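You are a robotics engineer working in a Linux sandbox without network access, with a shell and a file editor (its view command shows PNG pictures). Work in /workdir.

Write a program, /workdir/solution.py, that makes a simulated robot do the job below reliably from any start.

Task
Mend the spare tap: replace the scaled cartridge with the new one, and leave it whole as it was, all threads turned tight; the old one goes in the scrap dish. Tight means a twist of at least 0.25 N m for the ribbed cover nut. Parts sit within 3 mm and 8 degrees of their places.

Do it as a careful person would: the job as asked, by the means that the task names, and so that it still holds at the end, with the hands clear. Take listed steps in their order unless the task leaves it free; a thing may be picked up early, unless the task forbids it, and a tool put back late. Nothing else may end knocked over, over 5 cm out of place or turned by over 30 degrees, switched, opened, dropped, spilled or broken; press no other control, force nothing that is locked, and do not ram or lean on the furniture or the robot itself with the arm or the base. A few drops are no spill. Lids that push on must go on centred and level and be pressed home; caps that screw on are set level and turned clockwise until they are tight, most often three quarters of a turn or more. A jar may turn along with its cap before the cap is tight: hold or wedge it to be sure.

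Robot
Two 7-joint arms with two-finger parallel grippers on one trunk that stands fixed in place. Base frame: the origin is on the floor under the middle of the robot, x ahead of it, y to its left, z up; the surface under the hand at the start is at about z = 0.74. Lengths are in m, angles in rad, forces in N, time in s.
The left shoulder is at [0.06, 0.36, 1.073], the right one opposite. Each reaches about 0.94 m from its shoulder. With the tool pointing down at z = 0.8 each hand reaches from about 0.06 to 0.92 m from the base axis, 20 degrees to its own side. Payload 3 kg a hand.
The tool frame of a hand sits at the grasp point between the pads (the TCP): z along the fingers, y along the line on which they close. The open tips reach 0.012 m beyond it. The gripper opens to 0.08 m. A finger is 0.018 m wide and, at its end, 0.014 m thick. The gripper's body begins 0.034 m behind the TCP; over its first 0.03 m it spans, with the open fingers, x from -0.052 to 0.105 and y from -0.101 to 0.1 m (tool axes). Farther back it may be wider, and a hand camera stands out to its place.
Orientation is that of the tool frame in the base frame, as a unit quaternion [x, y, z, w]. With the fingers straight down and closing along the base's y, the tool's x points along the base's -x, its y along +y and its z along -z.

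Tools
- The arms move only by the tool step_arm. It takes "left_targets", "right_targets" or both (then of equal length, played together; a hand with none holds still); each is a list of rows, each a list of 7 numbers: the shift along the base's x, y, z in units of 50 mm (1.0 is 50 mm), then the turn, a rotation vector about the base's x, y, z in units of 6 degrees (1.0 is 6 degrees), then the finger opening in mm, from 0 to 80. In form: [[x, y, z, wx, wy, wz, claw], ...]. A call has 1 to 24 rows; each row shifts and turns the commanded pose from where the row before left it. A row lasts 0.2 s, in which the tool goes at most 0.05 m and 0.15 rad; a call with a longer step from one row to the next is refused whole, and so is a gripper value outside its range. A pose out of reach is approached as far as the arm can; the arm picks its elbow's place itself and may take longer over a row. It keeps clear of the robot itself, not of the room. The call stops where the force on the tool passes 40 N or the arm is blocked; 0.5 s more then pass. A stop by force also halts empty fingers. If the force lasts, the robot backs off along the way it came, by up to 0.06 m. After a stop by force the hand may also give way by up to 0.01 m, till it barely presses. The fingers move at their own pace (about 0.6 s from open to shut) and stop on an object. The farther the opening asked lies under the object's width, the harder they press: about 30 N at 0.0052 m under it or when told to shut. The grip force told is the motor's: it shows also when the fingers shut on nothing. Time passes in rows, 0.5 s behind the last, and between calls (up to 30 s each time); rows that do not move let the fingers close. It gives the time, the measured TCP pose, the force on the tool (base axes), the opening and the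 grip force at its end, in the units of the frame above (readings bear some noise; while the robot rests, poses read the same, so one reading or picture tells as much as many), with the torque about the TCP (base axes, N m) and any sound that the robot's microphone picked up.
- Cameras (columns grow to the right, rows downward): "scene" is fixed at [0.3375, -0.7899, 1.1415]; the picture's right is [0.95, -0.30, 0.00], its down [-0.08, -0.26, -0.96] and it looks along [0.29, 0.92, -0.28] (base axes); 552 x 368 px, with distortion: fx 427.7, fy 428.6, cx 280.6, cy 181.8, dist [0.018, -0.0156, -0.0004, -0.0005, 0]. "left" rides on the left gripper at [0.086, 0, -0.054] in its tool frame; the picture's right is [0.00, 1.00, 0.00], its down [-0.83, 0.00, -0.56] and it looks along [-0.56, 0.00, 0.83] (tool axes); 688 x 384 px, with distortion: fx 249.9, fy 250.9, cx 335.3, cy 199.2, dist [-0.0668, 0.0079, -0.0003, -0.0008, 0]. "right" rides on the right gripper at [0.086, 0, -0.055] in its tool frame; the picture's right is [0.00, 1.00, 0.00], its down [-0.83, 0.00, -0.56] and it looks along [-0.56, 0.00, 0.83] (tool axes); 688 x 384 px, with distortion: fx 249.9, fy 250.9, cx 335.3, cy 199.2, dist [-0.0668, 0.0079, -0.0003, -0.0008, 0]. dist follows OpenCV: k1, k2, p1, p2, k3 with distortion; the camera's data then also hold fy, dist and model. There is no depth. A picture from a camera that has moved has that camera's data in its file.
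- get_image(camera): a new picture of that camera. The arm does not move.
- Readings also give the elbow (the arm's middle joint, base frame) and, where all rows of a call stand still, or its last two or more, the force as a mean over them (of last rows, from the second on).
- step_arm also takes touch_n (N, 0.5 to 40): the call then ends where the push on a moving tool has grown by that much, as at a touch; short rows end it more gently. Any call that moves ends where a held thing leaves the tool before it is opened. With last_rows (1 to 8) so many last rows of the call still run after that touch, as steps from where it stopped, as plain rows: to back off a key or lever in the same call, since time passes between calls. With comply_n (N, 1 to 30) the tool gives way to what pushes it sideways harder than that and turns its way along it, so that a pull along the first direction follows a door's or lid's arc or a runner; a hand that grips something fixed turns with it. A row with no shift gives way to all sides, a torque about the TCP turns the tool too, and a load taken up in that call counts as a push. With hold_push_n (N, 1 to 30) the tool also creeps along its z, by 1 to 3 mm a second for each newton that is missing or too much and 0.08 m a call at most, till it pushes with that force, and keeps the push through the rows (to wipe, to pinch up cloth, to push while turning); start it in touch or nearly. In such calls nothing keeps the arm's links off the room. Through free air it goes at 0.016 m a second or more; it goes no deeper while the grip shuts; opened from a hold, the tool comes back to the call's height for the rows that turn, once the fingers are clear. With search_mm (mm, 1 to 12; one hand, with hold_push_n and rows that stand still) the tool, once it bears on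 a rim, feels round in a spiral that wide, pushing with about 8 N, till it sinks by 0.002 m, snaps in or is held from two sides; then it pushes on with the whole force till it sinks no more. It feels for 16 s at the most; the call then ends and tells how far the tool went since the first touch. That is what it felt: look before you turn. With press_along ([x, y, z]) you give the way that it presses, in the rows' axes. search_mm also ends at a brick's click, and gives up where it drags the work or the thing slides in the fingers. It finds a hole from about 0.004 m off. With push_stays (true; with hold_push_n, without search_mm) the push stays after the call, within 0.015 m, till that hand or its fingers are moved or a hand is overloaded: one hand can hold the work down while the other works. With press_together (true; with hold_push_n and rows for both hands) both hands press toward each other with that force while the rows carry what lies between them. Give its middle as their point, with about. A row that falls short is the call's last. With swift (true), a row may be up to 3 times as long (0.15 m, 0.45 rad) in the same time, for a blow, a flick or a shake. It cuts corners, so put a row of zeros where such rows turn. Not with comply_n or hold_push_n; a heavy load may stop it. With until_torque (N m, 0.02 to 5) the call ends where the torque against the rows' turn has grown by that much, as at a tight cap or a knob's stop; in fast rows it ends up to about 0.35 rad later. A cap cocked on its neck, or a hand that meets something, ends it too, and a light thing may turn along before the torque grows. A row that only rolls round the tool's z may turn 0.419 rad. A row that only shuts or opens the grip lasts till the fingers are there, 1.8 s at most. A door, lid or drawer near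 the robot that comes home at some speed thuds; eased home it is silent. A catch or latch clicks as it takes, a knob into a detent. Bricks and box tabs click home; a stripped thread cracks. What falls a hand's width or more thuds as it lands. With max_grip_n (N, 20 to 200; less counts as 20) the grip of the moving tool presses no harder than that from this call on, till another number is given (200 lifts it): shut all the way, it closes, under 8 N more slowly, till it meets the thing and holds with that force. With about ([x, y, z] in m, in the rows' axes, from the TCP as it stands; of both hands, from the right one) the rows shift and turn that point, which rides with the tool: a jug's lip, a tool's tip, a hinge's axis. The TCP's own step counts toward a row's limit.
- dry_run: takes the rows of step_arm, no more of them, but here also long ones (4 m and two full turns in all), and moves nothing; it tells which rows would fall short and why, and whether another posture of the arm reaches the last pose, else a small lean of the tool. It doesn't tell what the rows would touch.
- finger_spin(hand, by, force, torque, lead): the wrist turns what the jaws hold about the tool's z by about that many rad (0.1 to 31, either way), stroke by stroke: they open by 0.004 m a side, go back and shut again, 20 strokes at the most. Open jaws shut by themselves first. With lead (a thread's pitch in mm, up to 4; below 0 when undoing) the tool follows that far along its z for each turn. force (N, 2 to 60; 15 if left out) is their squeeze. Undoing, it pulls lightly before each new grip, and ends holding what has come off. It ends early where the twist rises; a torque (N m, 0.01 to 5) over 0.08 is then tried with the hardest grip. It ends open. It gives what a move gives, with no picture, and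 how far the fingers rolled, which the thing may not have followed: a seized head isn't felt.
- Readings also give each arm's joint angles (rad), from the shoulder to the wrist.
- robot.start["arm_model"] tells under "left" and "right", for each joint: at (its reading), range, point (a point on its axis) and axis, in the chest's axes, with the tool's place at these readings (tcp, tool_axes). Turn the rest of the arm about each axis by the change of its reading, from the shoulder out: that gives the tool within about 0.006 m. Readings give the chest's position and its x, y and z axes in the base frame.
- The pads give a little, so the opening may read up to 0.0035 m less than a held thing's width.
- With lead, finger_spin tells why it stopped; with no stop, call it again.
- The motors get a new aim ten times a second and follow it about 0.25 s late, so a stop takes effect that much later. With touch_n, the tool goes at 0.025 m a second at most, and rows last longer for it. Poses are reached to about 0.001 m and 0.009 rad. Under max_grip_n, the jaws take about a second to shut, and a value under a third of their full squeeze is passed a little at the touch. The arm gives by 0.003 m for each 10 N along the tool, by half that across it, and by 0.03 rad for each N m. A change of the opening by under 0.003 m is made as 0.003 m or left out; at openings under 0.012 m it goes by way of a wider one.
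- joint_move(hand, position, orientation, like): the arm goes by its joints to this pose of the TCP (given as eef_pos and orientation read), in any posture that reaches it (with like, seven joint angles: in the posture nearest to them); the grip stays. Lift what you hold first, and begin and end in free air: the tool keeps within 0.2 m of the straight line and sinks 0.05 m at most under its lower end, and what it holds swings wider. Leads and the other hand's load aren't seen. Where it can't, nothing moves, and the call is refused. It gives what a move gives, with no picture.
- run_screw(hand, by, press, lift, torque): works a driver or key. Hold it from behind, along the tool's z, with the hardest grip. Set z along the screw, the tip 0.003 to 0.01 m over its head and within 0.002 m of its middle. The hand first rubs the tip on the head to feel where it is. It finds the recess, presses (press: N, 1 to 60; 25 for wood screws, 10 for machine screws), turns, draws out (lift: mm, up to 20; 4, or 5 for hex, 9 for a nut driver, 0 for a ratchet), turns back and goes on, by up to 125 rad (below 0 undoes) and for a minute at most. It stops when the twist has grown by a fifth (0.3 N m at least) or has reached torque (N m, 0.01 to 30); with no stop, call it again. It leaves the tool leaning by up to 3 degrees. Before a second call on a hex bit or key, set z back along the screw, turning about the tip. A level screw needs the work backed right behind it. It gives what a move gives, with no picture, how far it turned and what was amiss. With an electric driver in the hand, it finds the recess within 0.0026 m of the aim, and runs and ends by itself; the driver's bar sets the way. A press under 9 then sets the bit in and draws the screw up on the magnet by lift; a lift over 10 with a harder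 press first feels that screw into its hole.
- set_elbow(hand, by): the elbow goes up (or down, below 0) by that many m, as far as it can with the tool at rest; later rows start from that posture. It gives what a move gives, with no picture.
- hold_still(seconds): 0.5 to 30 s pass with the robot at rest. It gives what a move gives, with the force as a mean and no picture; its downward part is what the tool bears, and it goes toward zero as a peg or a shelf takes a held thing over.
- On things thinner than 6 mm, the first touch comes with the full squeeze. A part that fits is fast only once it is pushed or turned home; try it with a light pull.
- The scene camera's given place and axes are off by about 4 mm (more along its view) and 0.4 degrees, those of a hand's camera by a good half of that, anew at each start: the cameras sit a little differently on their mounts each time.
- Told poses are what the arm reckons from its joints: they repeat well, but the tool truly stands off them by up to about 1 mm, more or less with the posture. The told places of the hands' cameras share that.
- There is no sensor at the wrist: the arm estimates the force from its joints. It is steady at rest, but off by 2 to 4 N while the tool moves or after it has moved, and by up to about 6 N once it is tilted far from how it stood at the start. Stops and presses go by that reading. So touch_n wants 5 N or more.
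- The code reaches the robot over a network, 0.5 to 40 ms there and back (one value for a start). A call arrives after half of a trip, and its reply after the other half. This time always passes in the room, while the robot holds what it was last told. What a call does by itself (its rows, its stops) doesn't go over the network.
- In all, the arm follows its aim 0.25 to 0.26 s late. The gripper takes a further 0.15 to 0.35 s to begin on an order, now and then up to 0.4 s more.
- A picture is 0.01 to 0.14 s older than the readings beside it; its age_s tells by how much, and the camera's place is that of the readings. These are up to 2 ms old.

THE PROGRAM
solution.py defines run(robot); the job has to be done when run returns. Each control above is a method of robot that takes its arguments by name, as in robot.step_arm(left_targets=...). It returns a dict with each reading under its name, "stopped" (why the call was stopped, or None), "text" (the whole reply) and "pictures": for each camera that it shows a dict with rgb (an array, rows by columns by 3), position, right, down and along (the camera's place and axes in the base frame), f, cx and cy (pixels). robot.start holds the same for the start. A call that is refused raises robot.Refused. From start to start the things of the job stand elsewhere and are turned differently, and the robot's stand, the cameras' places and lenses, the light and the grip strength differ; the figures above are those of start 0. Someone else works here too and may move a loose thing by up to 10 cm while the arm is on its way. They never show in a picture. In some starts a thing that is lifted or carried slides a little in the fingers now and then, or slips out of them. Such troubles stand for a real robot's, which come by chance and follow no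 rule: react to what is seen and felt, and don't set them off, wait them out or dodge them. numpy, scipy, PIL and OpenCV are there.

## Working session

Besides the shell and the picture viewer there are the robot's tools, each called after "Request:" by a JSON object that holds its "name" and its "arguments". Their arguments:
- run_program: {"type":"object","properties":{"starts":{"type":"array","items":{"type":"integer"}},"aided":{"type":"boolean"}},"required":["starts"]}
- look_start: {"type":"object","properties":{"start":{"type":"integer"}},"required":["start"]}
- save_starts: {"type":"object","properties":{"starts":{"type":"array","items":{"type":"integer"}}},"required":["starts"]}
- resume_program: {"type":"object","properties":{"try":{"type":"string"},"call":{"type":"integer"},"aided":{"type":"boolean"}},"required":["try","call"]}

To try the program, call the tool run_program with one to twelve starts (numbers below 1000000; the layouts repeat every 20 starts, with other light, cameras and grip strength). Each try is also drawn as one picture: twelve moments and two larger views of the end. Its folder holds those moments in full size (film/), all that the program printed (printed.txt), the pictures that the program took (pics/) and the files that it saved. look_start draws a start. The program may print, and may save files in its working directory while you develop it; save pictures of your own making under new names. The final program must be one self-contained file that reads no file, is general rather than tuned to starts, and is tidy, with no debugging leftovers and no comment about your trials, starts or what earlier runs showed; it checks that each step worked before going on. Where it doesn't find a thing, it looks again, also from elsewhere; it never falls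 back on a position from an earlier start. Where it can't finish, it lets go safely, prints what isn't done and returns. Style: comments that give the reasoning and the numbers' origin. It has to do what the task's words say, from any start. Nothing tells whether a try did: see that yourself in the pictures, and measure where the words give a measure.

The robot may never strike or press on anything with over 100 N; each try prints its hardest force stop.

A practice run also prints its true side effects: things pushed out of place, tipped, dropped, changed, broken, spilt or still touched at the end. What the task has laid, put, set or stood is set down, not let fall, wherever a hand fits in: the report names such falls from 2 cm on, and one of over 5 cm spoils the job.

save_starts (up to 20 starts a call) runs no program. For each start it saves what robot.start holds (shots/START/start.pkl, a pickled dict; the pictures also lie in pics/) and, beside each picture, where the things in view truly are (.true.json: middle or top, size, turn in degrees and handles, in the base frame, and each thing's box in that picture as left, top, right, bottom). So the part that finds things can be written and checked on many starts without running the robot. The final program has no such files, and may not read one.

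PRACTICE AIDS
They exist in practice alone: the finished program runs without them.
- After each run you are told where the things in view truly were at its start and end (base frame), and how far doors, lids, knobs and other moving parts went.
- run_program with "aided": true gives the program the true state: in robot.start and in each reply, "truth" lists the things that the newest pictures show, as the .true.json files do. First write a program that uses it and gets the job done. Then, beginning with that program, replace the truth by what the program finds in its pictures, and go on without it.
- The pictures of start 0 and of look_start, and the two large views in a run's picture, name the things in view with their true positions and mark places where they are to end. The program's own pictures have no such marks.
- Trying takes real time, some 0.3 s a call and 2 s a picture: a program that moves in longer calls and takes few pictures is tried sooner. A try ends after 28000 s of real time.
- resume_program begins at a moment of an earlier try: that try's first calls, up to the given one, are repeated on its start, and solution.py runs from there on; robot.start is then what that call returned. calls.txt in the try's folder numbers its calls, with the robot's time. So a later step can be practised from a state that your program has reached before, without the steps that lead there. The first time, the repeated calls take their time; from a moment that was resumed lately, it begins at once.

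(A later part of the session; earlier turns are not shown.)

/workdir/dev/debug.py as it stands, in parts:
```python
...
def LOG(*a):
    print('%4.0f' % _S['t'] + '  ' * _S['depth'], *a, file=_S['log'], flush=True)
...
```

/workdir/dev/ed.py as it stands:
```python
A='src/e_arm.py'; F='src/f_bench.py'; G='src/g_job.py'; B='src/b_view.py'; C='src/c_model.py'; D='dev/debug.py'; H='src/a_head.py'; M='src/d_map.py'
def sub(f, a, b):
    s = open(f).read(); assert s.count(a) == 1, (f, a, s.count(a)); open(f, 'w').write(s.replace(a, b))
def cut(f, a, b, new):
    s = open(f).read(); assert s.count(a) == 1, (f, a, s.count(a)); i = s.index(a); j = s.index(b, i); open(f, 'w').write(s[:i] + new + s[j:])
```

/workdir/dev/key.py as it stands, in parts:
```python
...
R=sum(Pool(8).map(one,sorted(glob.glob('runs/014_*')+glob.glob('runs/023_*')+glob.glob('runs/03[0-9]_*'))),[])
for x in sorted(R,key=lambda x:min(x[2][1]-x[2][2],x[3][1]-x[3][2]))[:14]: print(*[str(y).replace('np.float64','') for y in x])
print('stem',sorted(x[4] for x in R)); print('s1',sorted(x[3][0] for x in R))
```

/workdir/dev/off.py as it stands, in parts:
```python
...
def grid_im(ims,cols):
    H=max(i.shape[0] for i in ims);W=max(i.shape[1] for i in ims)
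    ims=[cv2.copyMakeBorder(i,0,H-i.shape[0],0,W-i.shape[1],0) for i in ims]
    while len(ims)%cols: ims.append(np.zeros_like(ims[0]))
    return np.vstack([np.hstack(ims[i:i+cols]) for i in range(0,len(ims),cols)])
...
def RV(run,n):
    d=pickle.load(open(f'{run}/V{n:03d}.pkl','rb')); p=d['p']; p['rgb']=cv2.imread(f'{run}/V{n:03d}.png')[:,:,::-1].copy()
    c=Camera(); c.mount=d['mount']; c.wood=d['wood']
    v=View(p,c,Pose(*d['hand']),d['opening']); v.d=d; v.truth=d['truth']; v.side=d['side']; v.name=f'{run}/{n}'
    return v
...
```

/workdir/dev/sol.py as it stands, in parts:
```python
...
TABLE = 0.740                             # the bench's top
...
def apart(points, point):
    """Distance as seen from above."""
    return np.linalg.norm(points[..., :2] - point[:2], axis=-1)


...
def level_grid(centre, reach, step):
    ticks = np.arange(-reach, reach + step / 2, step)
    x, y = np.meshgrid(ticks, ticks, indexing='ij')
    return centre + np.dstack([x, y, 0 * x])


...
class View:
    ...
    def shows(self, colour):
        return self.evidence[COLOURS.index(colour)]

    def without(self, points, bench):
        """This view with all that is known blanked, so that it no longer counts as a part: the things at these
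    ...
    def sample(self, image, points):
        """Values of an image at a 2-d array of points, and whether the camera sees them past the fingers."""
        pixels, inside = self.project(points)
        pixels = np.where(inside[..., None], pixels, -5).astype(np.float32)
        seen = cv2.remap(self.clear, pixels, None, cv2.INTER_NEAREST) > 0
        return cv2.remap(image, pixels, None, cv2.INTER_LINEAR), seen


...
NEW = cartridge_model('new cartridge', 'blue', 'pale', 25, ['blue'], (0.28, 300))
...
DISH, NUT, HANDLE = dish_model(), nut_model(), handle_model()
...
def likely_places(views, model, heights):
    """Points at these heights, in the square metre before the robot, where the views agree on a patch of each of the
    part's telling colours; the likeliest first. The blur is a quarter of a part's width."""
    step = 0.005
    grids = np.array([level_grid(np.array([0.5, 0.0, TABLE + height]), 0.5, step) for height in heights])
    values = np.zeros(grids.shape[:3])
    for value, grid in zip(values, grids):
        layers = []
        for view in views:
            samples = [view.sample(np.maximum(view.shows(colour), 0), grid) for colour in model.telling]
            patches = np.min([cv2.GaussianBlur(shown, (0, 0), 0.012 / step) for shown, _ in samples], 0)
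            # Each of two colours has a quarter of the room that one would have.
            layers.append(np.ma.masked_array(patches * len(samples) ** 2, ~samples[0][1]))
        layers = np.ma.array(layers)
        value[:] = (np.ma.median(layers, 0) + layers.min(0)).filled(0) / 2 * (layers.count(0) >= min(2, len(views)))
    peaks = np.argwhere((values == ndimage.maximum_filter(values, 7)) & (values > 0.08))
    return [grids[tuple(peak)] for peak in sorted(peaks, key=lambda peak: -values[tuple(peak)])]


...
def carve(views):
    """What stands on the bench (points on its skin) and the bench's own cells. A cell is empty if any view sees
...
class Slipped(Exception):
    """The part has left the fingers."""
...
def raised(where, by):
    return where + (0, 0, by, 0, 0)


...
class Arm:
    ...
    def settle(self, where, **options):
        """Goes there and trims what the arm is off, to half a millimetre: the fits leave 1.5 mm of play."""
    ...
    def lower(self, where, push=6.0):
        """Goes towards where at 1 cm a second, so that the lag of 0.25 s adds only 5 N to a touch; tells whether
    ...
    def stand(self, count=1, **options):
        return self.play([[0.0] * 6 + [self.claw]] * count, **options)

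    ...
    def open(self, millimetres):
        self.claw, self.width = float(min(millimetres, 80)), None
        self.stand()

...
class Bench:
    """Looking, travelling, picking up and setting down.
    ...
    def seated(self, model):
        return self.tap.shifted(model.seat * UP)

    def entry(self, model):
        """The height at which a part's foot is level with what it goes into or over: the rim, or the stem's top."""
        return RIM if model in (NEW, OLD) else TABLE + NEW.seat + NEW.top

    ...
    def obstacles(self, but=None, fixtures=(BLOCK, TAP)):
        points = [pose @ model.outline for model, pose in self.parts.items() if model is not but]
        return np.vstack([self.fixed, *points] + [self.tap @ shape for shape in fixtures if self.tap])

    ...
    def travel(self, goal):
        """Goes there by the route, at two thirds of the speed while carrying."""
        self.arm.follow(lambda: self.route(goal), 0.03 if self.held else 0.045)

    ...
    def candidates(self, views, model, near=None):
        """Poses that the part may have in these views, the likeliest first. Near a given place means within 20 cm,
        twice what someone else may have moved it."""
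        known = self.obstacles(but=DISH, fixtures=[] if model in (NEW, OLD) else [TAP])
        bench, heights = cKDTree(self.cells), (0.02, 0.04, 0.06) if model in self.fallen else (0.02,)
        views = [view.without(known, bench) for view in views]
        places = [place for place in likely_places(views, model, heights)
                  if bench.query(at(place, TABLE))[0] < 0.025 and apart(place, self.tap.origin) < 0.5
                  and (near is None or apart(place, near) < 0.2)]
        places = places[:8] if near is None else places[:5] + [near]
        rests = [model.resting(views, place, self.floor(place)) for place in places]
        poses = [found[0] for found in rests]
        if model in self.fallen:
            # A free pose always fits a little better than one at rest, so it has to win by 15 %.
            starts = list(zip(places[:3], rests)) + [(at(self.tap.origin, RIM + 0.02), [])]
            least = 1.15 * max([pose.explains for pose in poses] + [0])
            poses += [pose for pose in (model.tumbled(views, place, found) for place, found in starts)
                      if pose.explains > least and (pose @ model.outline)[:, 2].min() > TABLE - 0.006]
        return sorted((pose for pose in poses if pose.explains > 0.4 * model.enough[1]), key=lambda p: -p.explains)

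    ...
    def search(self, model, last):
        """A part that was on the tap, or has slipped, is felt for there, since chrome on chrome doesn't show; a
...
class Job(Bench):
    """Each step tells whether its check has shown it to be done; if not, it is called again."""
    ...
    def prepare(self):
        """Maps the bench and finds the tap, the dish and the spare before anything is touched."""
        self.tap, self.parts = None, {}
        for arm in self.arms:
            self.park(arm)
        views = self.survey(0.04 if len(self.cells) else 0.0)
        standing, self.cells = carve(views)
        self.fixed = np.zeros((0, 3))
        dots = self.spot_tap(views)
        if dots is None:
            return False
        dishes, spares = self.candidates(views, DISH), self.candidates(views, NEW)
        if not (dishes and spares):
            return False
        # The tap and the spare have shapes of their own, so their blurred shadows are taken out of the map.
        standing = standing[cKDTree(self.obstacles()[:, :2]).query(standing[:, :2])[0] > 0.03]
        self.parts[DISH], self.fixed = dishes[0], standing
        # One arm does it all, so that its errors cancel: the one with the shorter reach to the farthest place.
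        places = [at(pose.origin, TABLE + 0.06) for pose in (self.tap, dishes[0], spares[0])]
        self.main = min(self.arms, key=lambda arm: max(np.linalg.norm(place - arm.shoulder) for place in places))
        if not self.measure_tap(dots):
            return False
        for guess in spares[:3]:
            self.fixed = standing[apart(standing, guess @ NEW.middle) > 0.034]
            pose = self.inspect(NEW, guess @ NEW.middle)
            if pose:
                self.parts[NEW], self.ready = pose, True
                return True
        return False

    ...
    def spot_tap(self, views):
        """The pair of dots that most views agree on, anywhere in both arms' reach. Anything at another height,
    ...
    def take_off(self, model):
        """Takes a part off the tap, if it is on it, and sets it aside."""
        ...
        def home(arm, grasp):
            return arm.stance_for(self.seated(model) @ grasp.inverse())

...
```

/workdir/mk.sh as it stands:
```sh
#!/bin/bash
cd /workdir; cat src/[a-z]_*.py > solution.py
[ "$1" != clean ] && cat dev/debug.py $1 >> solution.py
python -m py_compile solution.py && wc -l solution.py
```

View /workdir/v/a.png

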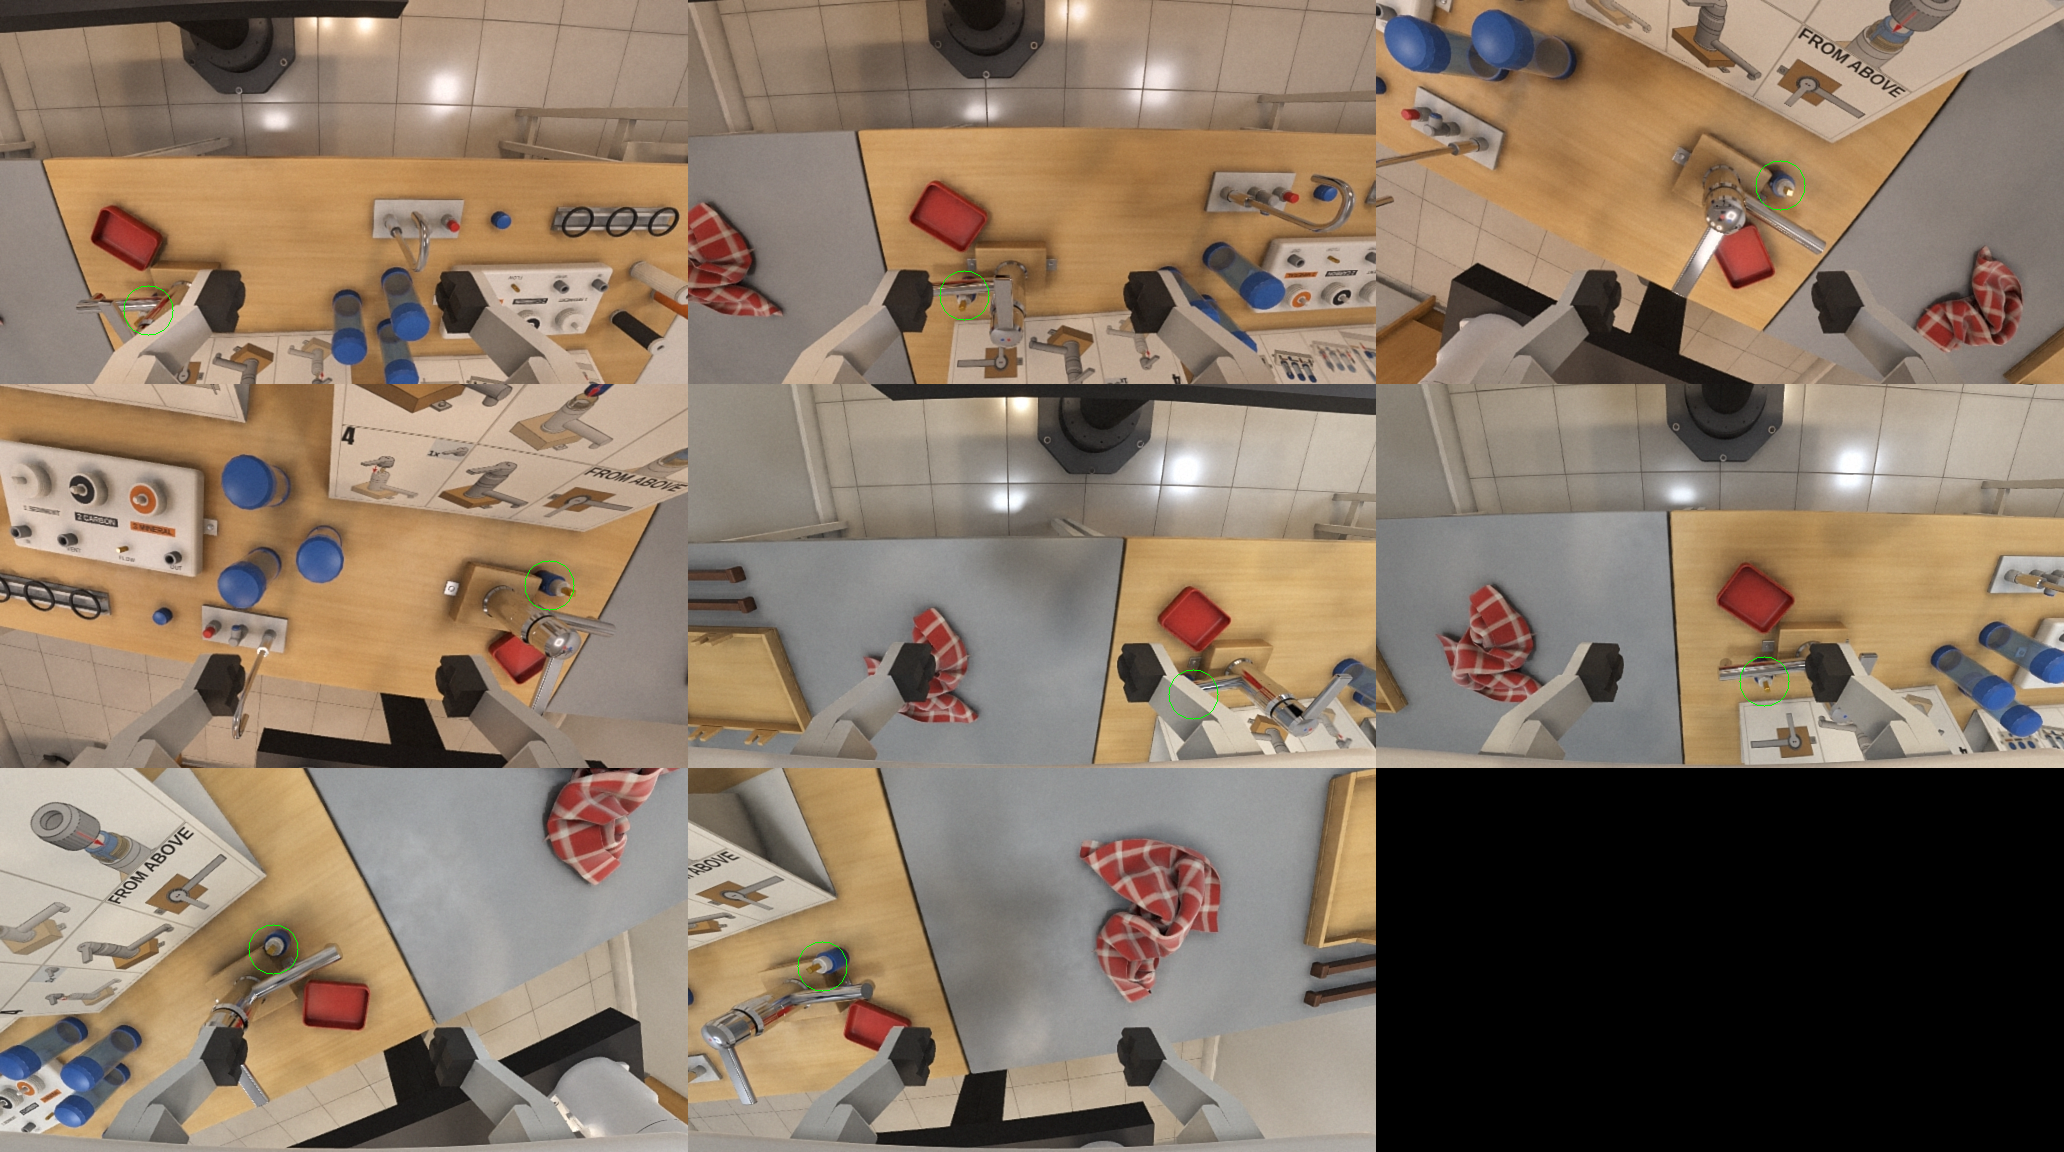

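```bash
cd /workdir; ls -d runs/0[3-6]*_start* | wc -l; nproc; cat > dev/rank.py <<'EOF'
from off import *
import re, multiprocessing as mp
def truth(run):
    L=open(run+'/log.txt').read().split('\n')
    for k,l in enumerate(L):
        if 'take_off(handle)' in l: break
    else: return None
    for l in L[:k][::-1]:
        m=re.search(r'^ *\d+ +-> P\(\[ *([-\d.]+) +([-\d.]+) +([-\d.]+) *\]',l)
        if m: return np.array([float(x) for x in m.groups()])/1000
def sets():
    out=[]; seen=set()
    for run in sorted(glob.glob('/workdir/runs/0[3-9]*_start*'))[::-1]:
        s=int(run.split('start')[1])
        if not os.path.exists(run+'/V007.pkl') or not os.path.exists(run+'/log.txt') or s in seen: continue
        t=np.array([0.661,0.044,0.74]) if s==271 else truth(run)
        if t is None: continue
        seen.add(s); out.append((run,0,t))
        if run.endswith('061_start271'): out+= [(run,19,t),(run,40,t)]
    return out
def setup(run,n0):
    vs=[RV(run,n0+n) for n in range(8)]
    j=Bench.__new__(Job); j.fixed=np.zeros((0,3)); j.fallen=set(); j.held=None; j.parts={}
    j.standing,j.cells=carve(vs); j.tap=None; j.spot_tap(vs)
    return j,vs
def one(a):
    run,n0,t=a
    cv2.setNumThreads(1)
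    j,vs=setup(run,n0)
    c=j.candidates(vs,NEW)
    ks=[k for k,p in enumerate(c) if apart(p@NEW.middle,t)<0.025]
    k=ks[0] if ks else None
    o=[p for p in c if apart(p@NEW.middle,t)>=0.025]
    return run[-12:],n0,k,(round(c[k].agrees,2),round(c[k].explains)) if ks else None,(round(max(p.agrees for p in o),2),round(max(p.explains for p in o))) if o else None
if __name__=='__main__':
    S=sets(); print(len(S))
    with mp.Pool(8) as p: R=p.map(one,S)
    pickle.dump(R,open('/tmp/rank.pkl','wb'))
    for r in R:
        if r[2]!=0 or r[3][1]<400 or (r[4] and r[4][1]>0.75*r[3][1]): print(r, int(r[0].split('start')[1])%20)
    print(sum(r[2]==0 for r in R),len(R))
EOF
time OMP_NUM_THREADS=1 OPENBLAS_NUM_THREADS=1 python3 dev/rank.py
```

```text
181
2
103
('061_start271', 0, None, None, (-0.04, 258)) 11
('061_start271', 19, 3, (0.18, 223), (0.03, 470)) 11
('061_start271', 40, None, None, (0.04, 454)) 11
('061_start270', 0, 1, (0.17, 312), (0.01, 403)) 10
('057_start254', 0, 0, (0.31, 436), (0.01, 434)) 14
('057_start251', 0, 1, (0.2, 234), (0.01, 330)) 11
('056_start249', 0, 0, (0.23, 366), (-0.04, 321)) 9
('055_start237', 0, 0, (0.26, 432), (0.02, 368)) 17
('055_start231', 0, 1, (0.27, 302), (-0.01, 320)) 11
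('050_start151', 0, 0, (0.29, 340), (-0.01, 323)) 11
('050_start120', 0, None, None, (0.31, 547)) 0
('049_start134', 0, 0, (0.43, 491), (-0.03, 400)) 14
('049_start131', 0, 1, (0.26, 288), (0.01, 383)) 11
('042_start114', 0, 0, (0.38, 507), (0.01, 390)) 14
('042_start111', 0, 2, (0.22, 234), (-0.01, 335)) 11
('042_start110', 0, 0, (0.32, 439), (0.0, 346)) 10
('042_start106', 0, None, None, (0.46, 792)) 6
('/039_start94', 0, 0, (0.34, 456), (0.01, 392)) 14
('/039_start69', 0, 0, (0.26, 389), (0.0, 305)) 9
('/038_start91', 0, 0, (0.35, 383), (0.03, 366)) 11
('/038_start89', 0, 0, (0.35, 479), (-0.01, 361)) 9
('/037_start74', 0, 0, (0.44, 548), (-0.0, 421)) 14
('/036_start71', 0, 0, (0.36, 396), (-0.02, 342)) 11
93 103
real	4m29.680s
user	8m35.339s
sys	0m13.079s
```

```bash
cd /workdir; cat > dev/x.py <<'EOF'
from rank import *
S=[a for a in sets() if int(a[0].split('start')[1])%20 in (11,10,9,14,17)]
step=0.005
def one(a):
    run,n0,t=a
    cv2.setNumThreads(1)
    j,vs=setup(run,n0)
    ws=[v.without(j.obstacles(but=DISH,fixtures=[]),cKDTree(j.cells)) for v in vs]
    grid=level_grid(np.array([0.5,0,TABLE+0.02]),0.5,step)
    L=[]
    for v in ws:
        s,seen=v.sample(np.maximum(v.shows('blue'),0),grid)
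        L.append(np.ma.masked_array(cv2.GaussianBlur(s,(0,0),0.012/step),~seen))
    L=np.ma.array(L)
    d=apart(grid,t); c=np.unravel_index(d.argmin(),d.shape)
    out=[run[-12:],n0,np.round(L[:,c[0],c[1]].filled(-1),2)]
    ok=(cKDTree(j.cells).query(grid.reshape(-1,3)-(0,0,0.02))[0]<0.025).reshape(d.shape)&(apart(grid,j.tap.origin)<0.5)
    for name,val in (('now',(np.ma.median(L,0)+L.min(0)).filled(0)/2),('mean+min',(L.mean(0)+L.min(0)).filled(0)/2),('3',(L.mean(0)+np.ma.median(L,0)+L.min(0)).filled(0)/3)):
        val=val*(L.count(0)>=2)
        pk=np.argwhere((val==ndimage.maximum_filter(val,7))&(val>0.03)&ok)
        pk=sorted(map(tuple,pk),key=lambda p:-val[p])
        k=[i for i,p in enumerate(pk) if d[p]<0.02]
        out.append((name,k[0],round(val[pk[k[0]]],3),len(pk)) if k else (name,None))
    return out
with mp.Pool(2) as p:
    for r in p.map(one,S): print(*r)
EOF
time OMP_NUM_THREADS=1 OPENBLAS_NUM_THREADS=1 python3 dev/x.py | sed 's/np.float64//g'
```

```text
061_start271 0 [-1.    0.01  0.14  0.35 -1.    0.01  0.08  0.28] ('now', 7, np.float32(0.079), 9) ('mean+min', 7, (0.106), 9) ('3', 7, (0.122), 11)
061_start271 19 [-1.    0.    0.12  0.21 -1.    0.    0.22  0.38] ('now', 6, np.float32(0.087), 9) ('mean+min', 7, (0.089), 8) ('3', 4, (0.117), 7)
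061_start271 40 [-1.    0.    0.09  0.24 -1.    0.    0.21  0.33] ('now', None) ('mean+min', 7, (0.103), 8) ('3', None)
061_start270 0 [ 0.58  0.21  0.48 -1.    0.36  0.15  0.08 -1.  ] ('now', 1, np.float32(0.209), 11) ('mean+min', 2, (0.215), 12) ('3', 1, (0.243), 12)
058_start269 0 [ 0.47  0.15  0.02 -1.    0.58  0.22  0.45 -1.  ] ('now', 3, np.float32(0.193), 8) ('mean+min', 4, (0.183), 12) ('3', 2, (0.24), 11)
057_start257 0 [ 0.68  0.41  0.58 -1.    0.36  0.18  0.39  0.  ] ('now', 1, np.float32(0.198), 13) ('mean+min', 4, (0.186), 13) ('3', 2, (0.255), 13)
057_start254 0 [ 0.66  0.57  0.63 -1.    0.22  0.18 -1.    0.27] ('now', 0, np.float32(0.328), 11) ('mean+min', 1, (0.31), 14) ('3', 1, (0.365), 14)
057_start251 0 [-1.    0.    0.13  0.37 -1.    0.    0.17  0.58] ('now', 5, np.float32(0.085), 7) ('mean+min', 5, (0.112), 8) ('3', 4, (0.131), 8)
057_start250 0 [ 0.5   0.18  0.39 -1.    0.45  0.19  0.03 -1.  ] ('now', 5, np.float32(0.158), 16) ('mean+min', 3, (0.164), 9) ('3', 4, (0.203), 13)
056_start249 0 [ 0.62  0.23  0.19 -1.    0.36  0.15  0.26 -1.  ] ('now', 2, np.float32(0.216), 8) ('mean+min', 2, (0.225), 10) ('3', 2, (0.245), 10)
055_start237 0 [ 0.7   0.44  0.59 -1.    0.27  0.17  0.29  0.  ] ('now', 2, np.float32(0.194), 12) ('mean+min', 3, (0.179), 10) ('3', 2, (0.242), 10)
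055_start231 0 [-1.    0.    0.14  0.35 -1.    0.    0.16  0.51] ('now', 5, np.float32(0.092), 6) ('mean+min', 7, (0.112), 8) ('3', 5, (0.134), 8)
050_start151 0 [-1.    0.02  0.09  0.32 -1.    0.    0.21  0.6 ] ('now', 6, np.float32(0.089), 8) ('mean+min', 5, (0.109), 7) ('3', 5, (0.129), 8)
049_start134 0 [ 0.71  0.53  0.43 -1.    0.24  0.18 -1.    0.31] ('now', 1, np.float32(0.317), 11) ('mean+min', 1, (0.3), 11) ('3', 1, (0.347), 9)
049_start131 0 [-1.    0.    0.14  0.44 -1.    0.    0.14  0.33] ('now', 7, np.float32(0.081), 8) ('mean+min', 5, (0.097), 6) ('3', 6, (0.115), 9)
042_start114 0 [ 0.76  0.55  0.66 -1.    0.17  0.2  -1.    0.47] ('now', 0, np.float32(0.339), 9) ('mean+min', 0, (0.319), 12) ('3', 0, (0.382), 13)
042_start111 0 [-1.    0.    0.12  0.39 -1.    0.    0.17  0.57] ('now', 5, np.float32(0.083), 7) ('mean+min', 5, (0.109), 8) ('3', 4, (0.127), 8)
042_start110 0 [ 0.6   0.24  0.42 -1.    0.52  0.18  0.01 -1.  ] ('now', 4, np.float32(0.184), 11) ('mean+min', 3, (0.171), 10) ('3', 4, (0.233), 11)
/039_start97 0 [ 0.69  0.43  0.5  -1.    0.24  0.15  0.25  0.  ] ('now', 3, np.float32(0.165), 11) ('mean+min', 3, (0.162), 6) ('3', 4, (0.216), 10)
/039_start94 0 [ 0.54  0.3   0.52 -1.    0.21  0.16 -1.    0.38] ('now', 1, np.float32(0.291), 11) ('mean+min', 2, (0.281), 15) ('3', 1, (0.33), 13)
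/039_start69 0 [ 0.51  0.15  0.03 -1.    0.58  0.22  0.48 -1.  ] ('now', 2, np.float32(0.2), 9) ('mean+min', 2, (0.187), 10) ('3', 2, (0.246), 10)
/038_start91 0 [-1.    0.01  0.14  0.4  -1.    0.    0.2   0.59] ('now', 5, np.float32(0.098), 7) ('mean+min', 4, (0.118), 8) ('3', 5, (0.141), 9)
/038_start90 0 [ 0.5   0.16  0.34 -1.    0.51  0.19  0.04 -1.  ] ('now', 4, np.float32(0.158), 15) ('mean+min', 3, (0.166), 12) ('3', 2, (0.201), 12)
/038_start89 0 [ 0.51  0.18  0.07 -1.    0.49  0.2   0.47 -1.  ] ('now', 2, np.float32(0.206), 8) ('mean+min', 1, (0.211), 10) ('3', 2, (0.243), 13)
/037_start77 0 [ 0.6   0.3   0.54 -1.    0.31  0.16  0.35  0.  ] ('now', 3, np.float32(0.179), 14) ('mean+min', 2, (0.17), 8) ('3', 3, (0.23), 10)
/037_start74 0 [ 0.68  0.42  0.53 -1.    0.15  0.18 -1.    0.37] ('now', 1, np.float32(0.285), 10) ('mean+min', 2, (0.273), 11) ('3', 1, (0.327), 9)
/036_start71 0 [-1.    0.    0.18  0.44 -1.    0.    0.18  0.53] ('now', 5, np.float32(0.098), 7) ('mean+min', 5, (0.116), 7) ('3', 5, (0.141), 8)
/036_start70 0 [ 0.59  0.24  0.52 -1.    0.44  0.16  0.   -1.  ] ('now', 5, np.float32(0.179), 12) ('mean+min', 4, (0.164), 10) ('3', 3, (0.229), 10)
real	0m43.949s
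user	1m14.591s
sys	0m2.411s
```

```bash
cd /workdir; python3 - <<'EOF'
exec(open('dev/ed.py').read())
sub(C, '''    part's telling colours; the likeliest first. The blur is a quarter of a part's width."""''',
 '''    part's telling colours; the likeliest first. The blur is a quarter of a part's width. A part in the open gives
    about 0.4; an eighth of that is asked, since the tap or a leaflet may hide it from most of the views."""''')
sub(C, '(np.ma.median(layers, 0) + layers.min(0))', '(layers.mean(0) + layers.min(0))')
sub(C, '(values > 0.08)', '(values > 0.05)')
sub(F, 'places = places[:8] if near is None', 'places = places[:16] if near is None')
sub(G, '''        dishes, spares = self.candidates(views, DISH), self.candidates(views, NEW)
''', '''        # The filter's housings show more blue than the spare does, but neither its white collar nor its brass stem.
        dishes, spares = self.candidates(views, DISH), sorted(self.candidates(views, NEW), key=lambda p: -p.agrees)
''')
s=open('dev/rank.py').read()
s=s.replace("c=j.candidates(vs,NEW)\n","c=sorted(j.candidates(vs,NEW),key=lambda p:-p.agrees); D=j.candidates(vs,DISH)\n")
s=s.replace("if o else None\n","if o else None,[(round(d.agrees,2),round(d.explains)) for d in D[:2]]\n")
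s=s.replace("if r[2]!=0 or r[3][1]<400 or (r[4] and r[4][1]>0.75*r[3][1]):","if r[2]!=0 or r[3][1]<300 or (r[4] and r[4][0]>0.3*r[3][0]) or len(r[5])!=1 or r[5][0][0]<0.5:")
open('dev/rank.py','w').write(s)
EOF
time OMP_NUM_THREADS=1 OPENBLAS_NUM_THREADS=1 timeout 570 python3 dev/rank.py
```

```text
103
('061_start271', 0, 0, (0.15, 211), (0.06, 330), [(0.78, 5110)]) 11
('061_start271', 19, 0, (0.18, 223), (0.03, 469), [(0.76, 4993)]) 11
('061_start271', 40, 0, (0.15, 203), (0.05, 455), [(0.76, 4930), (0.76, 4929)]) 11
('058_start268', 0, 0, (0.51, 739), (0.01, 310), [(0.85, 4932), (0.84, 4857)]) 8
('058_start267', 0, 0, (0.33, 473), (0.01, 349), [(0.46, 2401), (0.34, 1750)]) 7
('058_start266', 0, 0, (0.44, 766), (0.02, 321), [(0.77, 4508), (0.75, 4459)]) 6
('058_start265', 0, 0, (0.38, 671), (0.01, 357), [(0.64, 4017), (0.64, 4014)]) 5
('058_start263', 0, 0, (0.48, 615), (0.02, 361), [(0.78, 4064), (0.5, 2549)]) 3
('058_start261', 0, 0, (0.46, 668), (-0.02, 347), [(0.77, 4243), (0.59, 3251)]) 1
('058_start260', 0, 0, (0.29, 541), (0.05, 328), [(0.57, 3221), (0.57, 3193)]) 0
('057_start259', 0, 0, (0.43, 659), (0.01, 285), [(0.81, 4602), (0.69, 3933)]) 19
('057_start258', 0, 0, (0.41, 739), (-0.02, 416), [(0.83, 5223), (0.82, 5209)]) 18
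('057_start257', 0, 0, (0.39, 598), (0.01, 360), [(0.78, 4122), (0.77, 4055)]) 17
('057_start256', 0, 0, (0.43, 606), (0.02, 308), [(0.74, 4221), (0.7, 4004)]) 16
('057_start255', 0, 0, (0.3, 592), (0.07, 400), [(0.73, 4343), (0.69, 4045)]) 15
('057_start251', 0, 0, (0.2, 234), (0.06, 330), [(0.88, 5721)]) 11
('057_start250', 0, 0, (0.37, 490), (0.01, 281), [(0.56, 3712), (0.56, 3702)]) 10
('056_start249', 0, 0, (0.23, 366), (-0.03, 321), [(0.87, 5046), (0.86, 4989)]) 9
('056_start247', 0, 0, (0.44, 575), (0.04, 335), [(0.45, 2348), (0.34, 1749)]) 7
('056_start245', 0, 0, (0.46, 762), (-0.01, 371), [(0.67, 4166), (0.67, 4157)]) 5
('056_start243', 0, 0, (0.52, 643), (0.02, 368), [(0.76, 3969), (0.59, 2989)]) 3
('055_start237', 0, 0, (0.26, 432), (0.03, 368), [(0.78, 4133), (0.78, 4105)]) 17
('050_start151', 0, 0, (0.29, 340), (0.07, 280), [(0.83, 5372), (0.82, 5348)]) 11
('050_start140', 0, 0, (0.3, 561), (0.03, 304), [(0.56, 3223), (0.52, 3008)]) 0
('050_start120', 0, None, None, (0.31, 547), [(0.56, 3208), (0.39, 2286)]) 0
('049_start135', 0, 0, (0.31, 607), (0.04, 382), [(0.77, 4590), (0.71, 4162)]) 15
('049_start134', 0, 0, (0.43, 491), (-0.04, 400), [(0.83, 4576), (0.83, 4573)]) 14
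('049_start131', 0, 0, (0.26, 288), (0.06, 383), [(0.81, 5339)]) 11
('049_start127', 0, 0, (0.39, 518), (0.01, 339), [(0.41, 2148), (0.37, 1893)]) 7
('042_start115', 0, 0, (0.46, 801), (0.05, 397), [(0.81, 4815), (0.8, 4695)]) 15
('042_start114', 0, 0, (0.38, 507), (0.04, 390), [(0.91, 5006), (0.9, 4993)]) 14
('042_start111', 0, 0, (0.21, 233), (0.04, 334), [(0.83, 5454)]) 11
('042_start110', 0, 0, (0.32, 439), (0.0, 346), [(0.65, 4282), (0.62, 4102)]) 10
('042_start106', 0, None, None, (0.46, 792), [(0.77, 4514), (0.74, 4367)]) 6
('041_start103', 0, 0, (0.43, 545), (0.02, 300), [(0.76, 3832), (0.74, 3830)]) 3
('040_start107', 0, 0, (0.5, 612), (0.04, 329), [(0.41, 2096), (0.32, 1671)]) 7
('040_start105', 0, 0, (0.46, 753), (0.04, 389), [(0.68, 4246), (0.63, 3922)]) 5
('/039_start99', 0, 0, (0.57, 818), (0.01, 372), [(0.78, 4325), (0.75, 4121)]) 19
('/039_start97', 0, 0, (0.33, 496), (0.03, 354), [(0.7, 3708), (0.71, 3654)]) 17
('/039_start96', 0, 0, (0.5, 656), (-0.01, 352), [(0.73, 4144), (0.72, 4121)]) 16
('/039_start95', 0, 0, (0.35, 657), (0.02, 424), [(0.78, 4651), (0.76, 4504)]) 15
('/039_start85', 0, 0, (0.43, 722), (0.02, 387), [(0.66, 4138), (0.66, 4125)]) 5
('/039_start81', 0, 0, (0.42, 625), (0.06, 364), [(0.79, 4398), (0.74, 4116)]) 1
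('039_start100', 0, 0, (0.43, 647), (0.03, 330), [(0.47, 2688)]) 0
('/038_start89', 0, 0, (0.35, 479), (-0.01, 361), [(0.91, 5290), (0.89, 5176)]) 9
('/038_start88', 0, 0, (0.46, 678), (0.02, 317), [(0.82, 4745), (0.82, 4697)]) 8
('/038_start87', 0, 0, (0.32, 452), (0.0, 326), [(0.46, 2370), (0.29, 1490)]) 7
('/038_start86', 0, 0, (0.43, 781), (-0.03, 322), [(0.78, 4603), (0.78, 4601)]) 6
('/038_start83', 0, 0, (0.47, 609), (0.02, 357), [(0.78, 3967), (0.59, 2865)]) 3
('/037_start80', 0, 0, (0.33, 547), (0.08, 331), [(0.54, 3117), (0.48, 2791)]) 0
('/037_start79', 0, 0, (0.53, 758), (0.0, 296), [(0.8, 4465), (0.68, 3859)]) 19
('/037_start77', 0, 0, (0.33, 520), (0.03, 327), [(0.75, 3969), (0.73, 3798)]) 17
('/037_start76', 0, 0, (0.48, 650), (0.02, 293), [(0.71, 4041), (0.56, 3272)]) 16
('/037_start75', 0, 0, (0.37, 710), (0.06, 407), [(0.86, 5061), (0.82, 4807)]) 15
('/036_start67', 0, 0, (0.48, 600), (0.04, 346), [(0.42, 2199), (0.34, 1741)]) 7
('/030_start66', 0, 0, (0.49, 818), (-0.01, 348), [(0.79, 4616), (0.64, 3734)]) 6
('/030_start65', 0, 0, (0.39, 674), (0.02, 335), [(0.6, 3733), (0.6, 3724)]) 5
('/030_start63', 0, 0, (0.44, 559), (-0.02, 346), [(0.79, 4051), (0.55, 2788)]) 3
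('/030_start62', 0, 0, (0.45, 608), (-0.04, 319), [(0.81, 4745), (0.78, 4568)]) 2
('/030_start61', 0, 0, (0.39, 595), (0.05, 352), [(0.81, 4486), (0.77, 4206)]) 1
101 103
real	5m0.436s
user	9m37.938s
sys	0m13.057s
```

```bash
cd /workdir; cat dev/fake.py; cat dev/p.py; cat dev/S; for r in 050_start120 042_start106; do grep -v '~~' runs/$r/log.txt | cut -c1-200 | sed -n 4,12p; done
```

```text
# fake drops: PLAN = list of (model name, which carry of that model, share of the way)
_F = dict(count={}, plan=None)
_travel = Job.travel
def travel(self, goal):
    if _F['plan'] is None:
        rng = np.random.default_rng(int(abs(self.robot.start['pictures']['scene']['position'][0]) * 1e6) + SEED)
        _F['plan'] = {key: rng.uniform(0.15, 0.9) for key in PLAN}
    if self.held:
        n = _F['count'][self.held.name] = _F['count'].get(self.held.name, 0) + 1
        share = _F['plan'].get((self.held.name, n))
        if share:
            arm = self.arm; pts = [arm.here] + self.route(goal)
            st = [s for a, b in zip(pts, pts[1:]) for s in between(a, b, 0.03, 7.5)]
            rows = arm.rows(arm.pose, st); k = max(1, int(share * len(rows)))
            LOG('FAKE drop', self.held.name, 'at', _f(st[k - 1]))
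            w = arm.width * 1000; arm.width = None
            if k > 2: arm.play(rows[:k - 2])
            rest = rows[max(k - 2, 0):k + 2]
            for r in rest: r[6] = min(w + 8, 80)
            arm.play(rest); arm.stand(); arm.stand()
            raise Slipped()
    return _travel(self, goal)
Job.travel = travel
SEED = 11
PLAN = [('new cartridge', 1), ('handle', 2), ('cover nut', 2)]
#!/bin/bash
# summary of the newest runs of these starts
for s in "$@"; do d=$(ls -d /workdir/runs/*_start$s | tail -1)
echo "== $s $(tail -1 $d/log.txt | awk '{print $1"s",$9}') $(tail -1 $d/printed.txt | cut -c1-100)"
grep -E '!!|<< stopped|thud|crack|FAKE|turn_over\(|unwind' $d/log.txt | grep -v -E 'torque grew|it sank|!! (take_off|seat|screw|press|scrap|fetch|turn_over)' | sed 's/the force on the tool passed its limit at/LIMIT/; s/(the readings are from after.* \[/[/; s/; the commanded.* \[/ [/; s/  */ /g' | cut -c1-120 | head -${N:-10}
echo "   $(grep -E 'twist\(|work_in|final handle|feel\(' $d/log.txt | sed -E 's/.*twist.*-> /tw /; s/.*work_in.*-> /wi /; s/.*feel\((.).*-> /\1 /; s/.*final handle.*\] (y[-0-9.]+) .*(ag[-0-9.]+).* (y[-0-9.]+) t.*/H \1 \2 \3/' | awk '{if($1=="tw"||$1=="H")printf "%s; ",$0; else printf "%s %.1f; ",$1,$2*1000}')"
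done
  36   candidates([V0,V1,..], scrap dish) -> [P([ 582.5 -225.   740. ] y-103.0 l0.0 ag0.55 ex3166 []),P([ 583.2 -214.8  740. ] y22.9 l0.0 ag0.39 ex2286 [])] 
  36   candidates([V0,V1,..], new cartridge) -> [P([639.7 152.4 740. ] y0.0 l0.0 ag0.31 ex547 []),P([721.5 283.2 757.5] y85.7 l90.0 ag-0.11 ex298 []),..] 
  59   inspect(new cartridge, [639.7 152.4 765. ])
  66     candidates([V13,V14], new cartridge) -> [] 
  66   inspect(new cartridge, [723.4 308.1 757.5])
  79     candidates([V15,V16], new cartridge) -> [P([712.8 138.5 740. ] y0.0 l0.0 ag0.75 ex1301 []),P([709.2 271.1 757.5] y71.4 l90.0 ag0.00 ex855 []),..] 
 101     candidates([V17,V18], new cartridge) -> [P([712.5 135.6 740. ] y0.0 l0.0 ag0.66 ex902 []),P([712.5 135.6 740. ] y0.0 l0.0 ag0.66 ex902 []),..] 
 101    -> P([712.9 135.7 740. ] y-168.0 l0.0 ag0.70 ex921 []) 
 101  -> True 
  38   candidates([V0,V1,..], scrap dish) -> [P([385.  -71.1 740. ] y-85.8 l0.0 ag0.76 ex4503 []),P([380.  -71.7 740. ] y95.2 l0.0 ag0.74 ex4353 [])] 
  38   candidates([V0,V1,..], new cartridge) -> [P([576.7  24.4 740. ] y0.0 l0.0 ag0.46 ex792 []),P([538.9 476.9 757.5] y-39.5 l90.0 ag-0.02 ex310 []),..] 
  63   inspect(new cartridge, [576.7  24.4 765. ])
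  70     candidates([V13,V14], new cartridge) -> [] 
  70   inspect(new cartridge, [558.1 461.  757.5])
  76     candidates([V15,V16], new cartridge) -> [P([569.3 490.  757.5] y-106.0 l90.0 ag-0.22 ex475 []),P([569.7 490.  757.5] y-106.7 l90.0 ag-0.22 ex473 []),..] 
  76   inspect(new cartridge, [560.6 468.1 757.5])
  82     candidates([V17,V18], new cartridge) -> [P([569.9 491.4 757.5] y-105.2 l90.0 ag-0.24 ex504 []),P([540.6 453.  757.5] y30.6 l90.0 ag-0.29 ex455 []),..] 
  82  -> False 
```

```bash
cd /workdir; cat > dev/x.py <<'EOF'
from rank import *
ims=[]
for run,old in (('runs/050_start120',(0.6397,0.1524)),('runs/042_start106',(0.5767,0.0244))):
    t=truth(run); print(t)
    j,vs=setup(run,0); old=np.array([*old,0.765])
    st=j.standing; st=st[cKDTree(j.obstacles()[:,:2]).query(st[:,:2])[0]>0.03]
    j.fixed=st[apart(st,old)>0.034]
    ws=[RV(run,n) for n in (13,14)]
    print([PP(p,NEW) for p in j.candidates(ws,NEW,old)])
    for v in ws:
        w=v.without(j.obstacles(but=DISH,fixtures=[]),cKDTree(j.cells))
        ims+= [bgr(v), np.uint8(np.dstack([np.clip(w.shows('blue')*127+127,0,255)]*3))]
cv2.imwrite('v/a.png',cv2.resize(grid_im(ims,4),None,fx=0.7,fy=0.7))
EOF
python3 dev/x.py
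```

```text
[0.7129 0.1357 0.74  ]
[]
[ 0.5271 -0.0483  0.74  ]
[]
```

View /workdir/v/a.png

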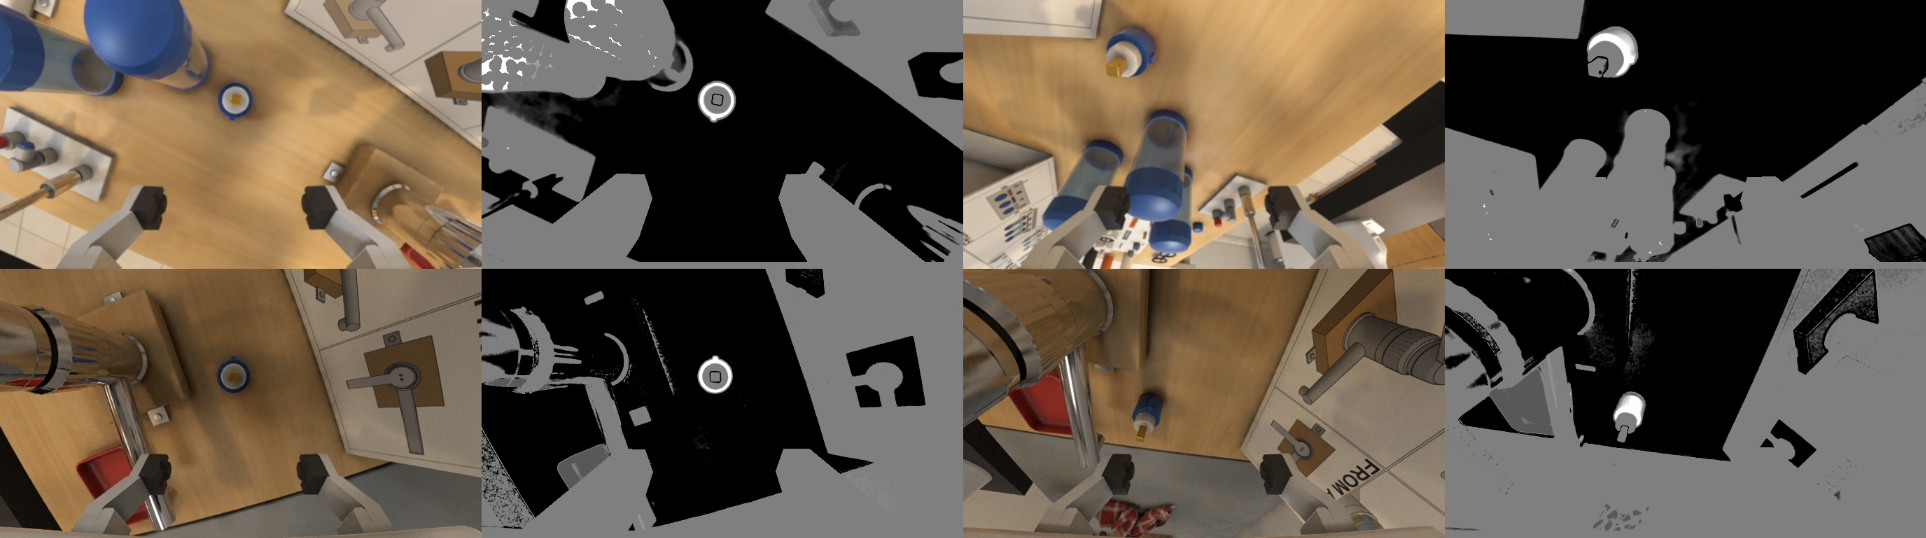

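```bash
cd /workdir; cat > dev/fake2.py <<'EOF'
# staged mishaps at the tap
_F2 = dict(done=False, n=0)
_lower = Job.lower_onto_tap
def lower_onto_tap(self, home):
    if self.held is NUT and not _F2['done'] and MODE == 'drop':
        _F2['done'] = True
        arm, clear = self.arm, self.entry(self.held) - self.seated(self.held).origin[2]
        self.travel(raised(home, clear + 0.012))
        arm.settle(raised(home, clear + 0.004), step=0.01)
        arm.lower(raised(home, 0.892 - home[2]))
        LOG('FAKE drop over the stem')
        arm.open(62); arm.claw = 0.0; arm.stand()
        LOG('opening', arm.opening)
        raise Slipped()
    return _lower(self, home)
Job.lower_onto_tap = lower_onto_tap
_screw, _sits = Job.screw_nut_on, Job.sits
def screw_nut_on(self):
    if MODE == 'empty' and not _F2['done']:
        _F2['done'] = True
        LOG('FAKE cartridge out')
        self.take_off(NEW); self.parts[NEW] = self.seated(NEW); _F2['n'] = 1
    return _screw(self)
def sits(self, model):
    if _F2['n']:
        _F2['n'] = 0
        return True
    return _sits(self, model)
Job.screw_nut_on, Job.sits = screw_nut_on, sits
EOF
echo "MODE = 'drop'" > dev/p2.py; ./mk.sh "dev/p2.py dev/fake2.py"
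```

```text
1825 solution.py
```

Request:
{"name": "run_program", "arguments": {"starts": [271,272]}}

```text
start 271: the program ran to its end; ended at 790 s after 498 calls; force stops 0; side effects: none; picture: runs/062_start271/film.png
truly, at the start (base frame, m): new cartridge middle [0.661, 0.044, 0.774], turned -160.0 degrees; ribbed cover nut middle [0.618, 0.124, 0.852], turned -90.0 degrees; tap handle middle [0.579, 0.124, 0.892], turned -90.0 degrees; scrap dish top [0.519, 0.021, 0.744], turned 55.0 degrees; swan-neck spout middle [0.45, 0.486, 0.833], turned -90.0 degrees; filter housing middle [0.653, 0.419, 0.8], turned 90.0 degrees; filter housing middle [0.603, 0.509, 0.8], turned 90.0 degrees; filter housing middle [0.723, 0.509, 0.8], turned 90.0 degrees; inlet elbow middle [0.486, 0.536, 0.769], turned -90.0 degrees; fitting stand middle [0.478, 0.534, 0.752], turned -90.0 degrees; vent stopper middle [0.478, 0.584, 0.764], turned -90.0 degrees; leaflet middle [0.833, 0.221, 0.873], turned -86.0 degrees
truly, at the end (base frame, m): ribbed cover nut middle [0.618, 0.124, 0.852], turned 82.0 degrees; tap handle middle [0.579, 0.123, 0.892], turned -89.0 degrees; scaled cartridge middle [0.518, 0.023, 0.778], turned -7.0 degrees; scrap dish top [0.519, 0.021, 0.744], turned 55.0 degrees; swan-neck spout middle [0.45, 0.486, 0.833], turned -90.0 degrees; inlet elbow middle [0.486, 0.536, 0.769], turned -90.0 degrees; vent stopper middle [0.478, 0.584, 0.764], turned -90.0 degrees; filter housing middle [0.603, 0.509, 0.8], turned 90.0 degrees; fitting stand middle [0.478, 0.534, 0.752], turned -90.0 degrees
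The cover nut has slipped from the fingers.
The cover nut stands a twist of 0.70 N m.
The tap is mended.

start 272: the program ran to its end; ended at 1018 s after 655 calls; force stops 0; side effects: none; picture: runs/062_start272/film.png
truly, at the start (base frame, m): new cartridge middle [0.576, 0.117, 0.774], turned 125.0 degrees; ribbed cover nut middle [0.518, -0.076, 0.852], turned -90.0 degrees; tap handle middle [0.479, -0.076, 0.892], turned -90.0 degrees; scrap dish top [0.418, 0.053, 0.744], turned -91.0 degrees; filter housing middle [0.623, 0.309, 0.8], turned 90.0 degrees; filter housing middle [0.553, 0.219, 0.8], turned 90.0 degrees; filter housing middle [0.503, 0.309, 0.8], turned 90.0 degrees; swan-neck spout middle [0.35, 0.286, 0.833], turned -90.0 degrees; fitting stand middle [0.378, 0.334, 0.752], turned -90.0 degrees; leaflet middle [0.797, 0.564, 0.873], turned -90.0 degrees; leaflet middle [0.805, -0.027, 0.873], turned -81.0 degrees
truly, at the end (base frame, m): ribbed cover nut middle [0.518, -0.076, 0.852], turned 110.0 degrees; tap handle middle [0.479, -0.077, 0.892], turned -89.0 degrees; scaled cartridge middle [0.416, 0.055, 0.778], turned -86.0 degrees; scrap dish top [0.418, 0.053, 0.744], turned -91.0 degrees; swan-neck spout middle [0.35, 0.286, 0.833], turned -90.0 degrees; filter housing middle [0.503, 0.309, 0.8], turned 90.0 degrees; fitting stand middle [0.378, 0.334, 0.752], turned -90.0 degrees
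The cover nut has slipped from the fingers.
The cover nut stands a twist of 0.66 N m.
The handle could not be taken where it had been seen.
The handle has slipped from the fingers.
The handle has slipped from the fingers.
The tap is mended.
```

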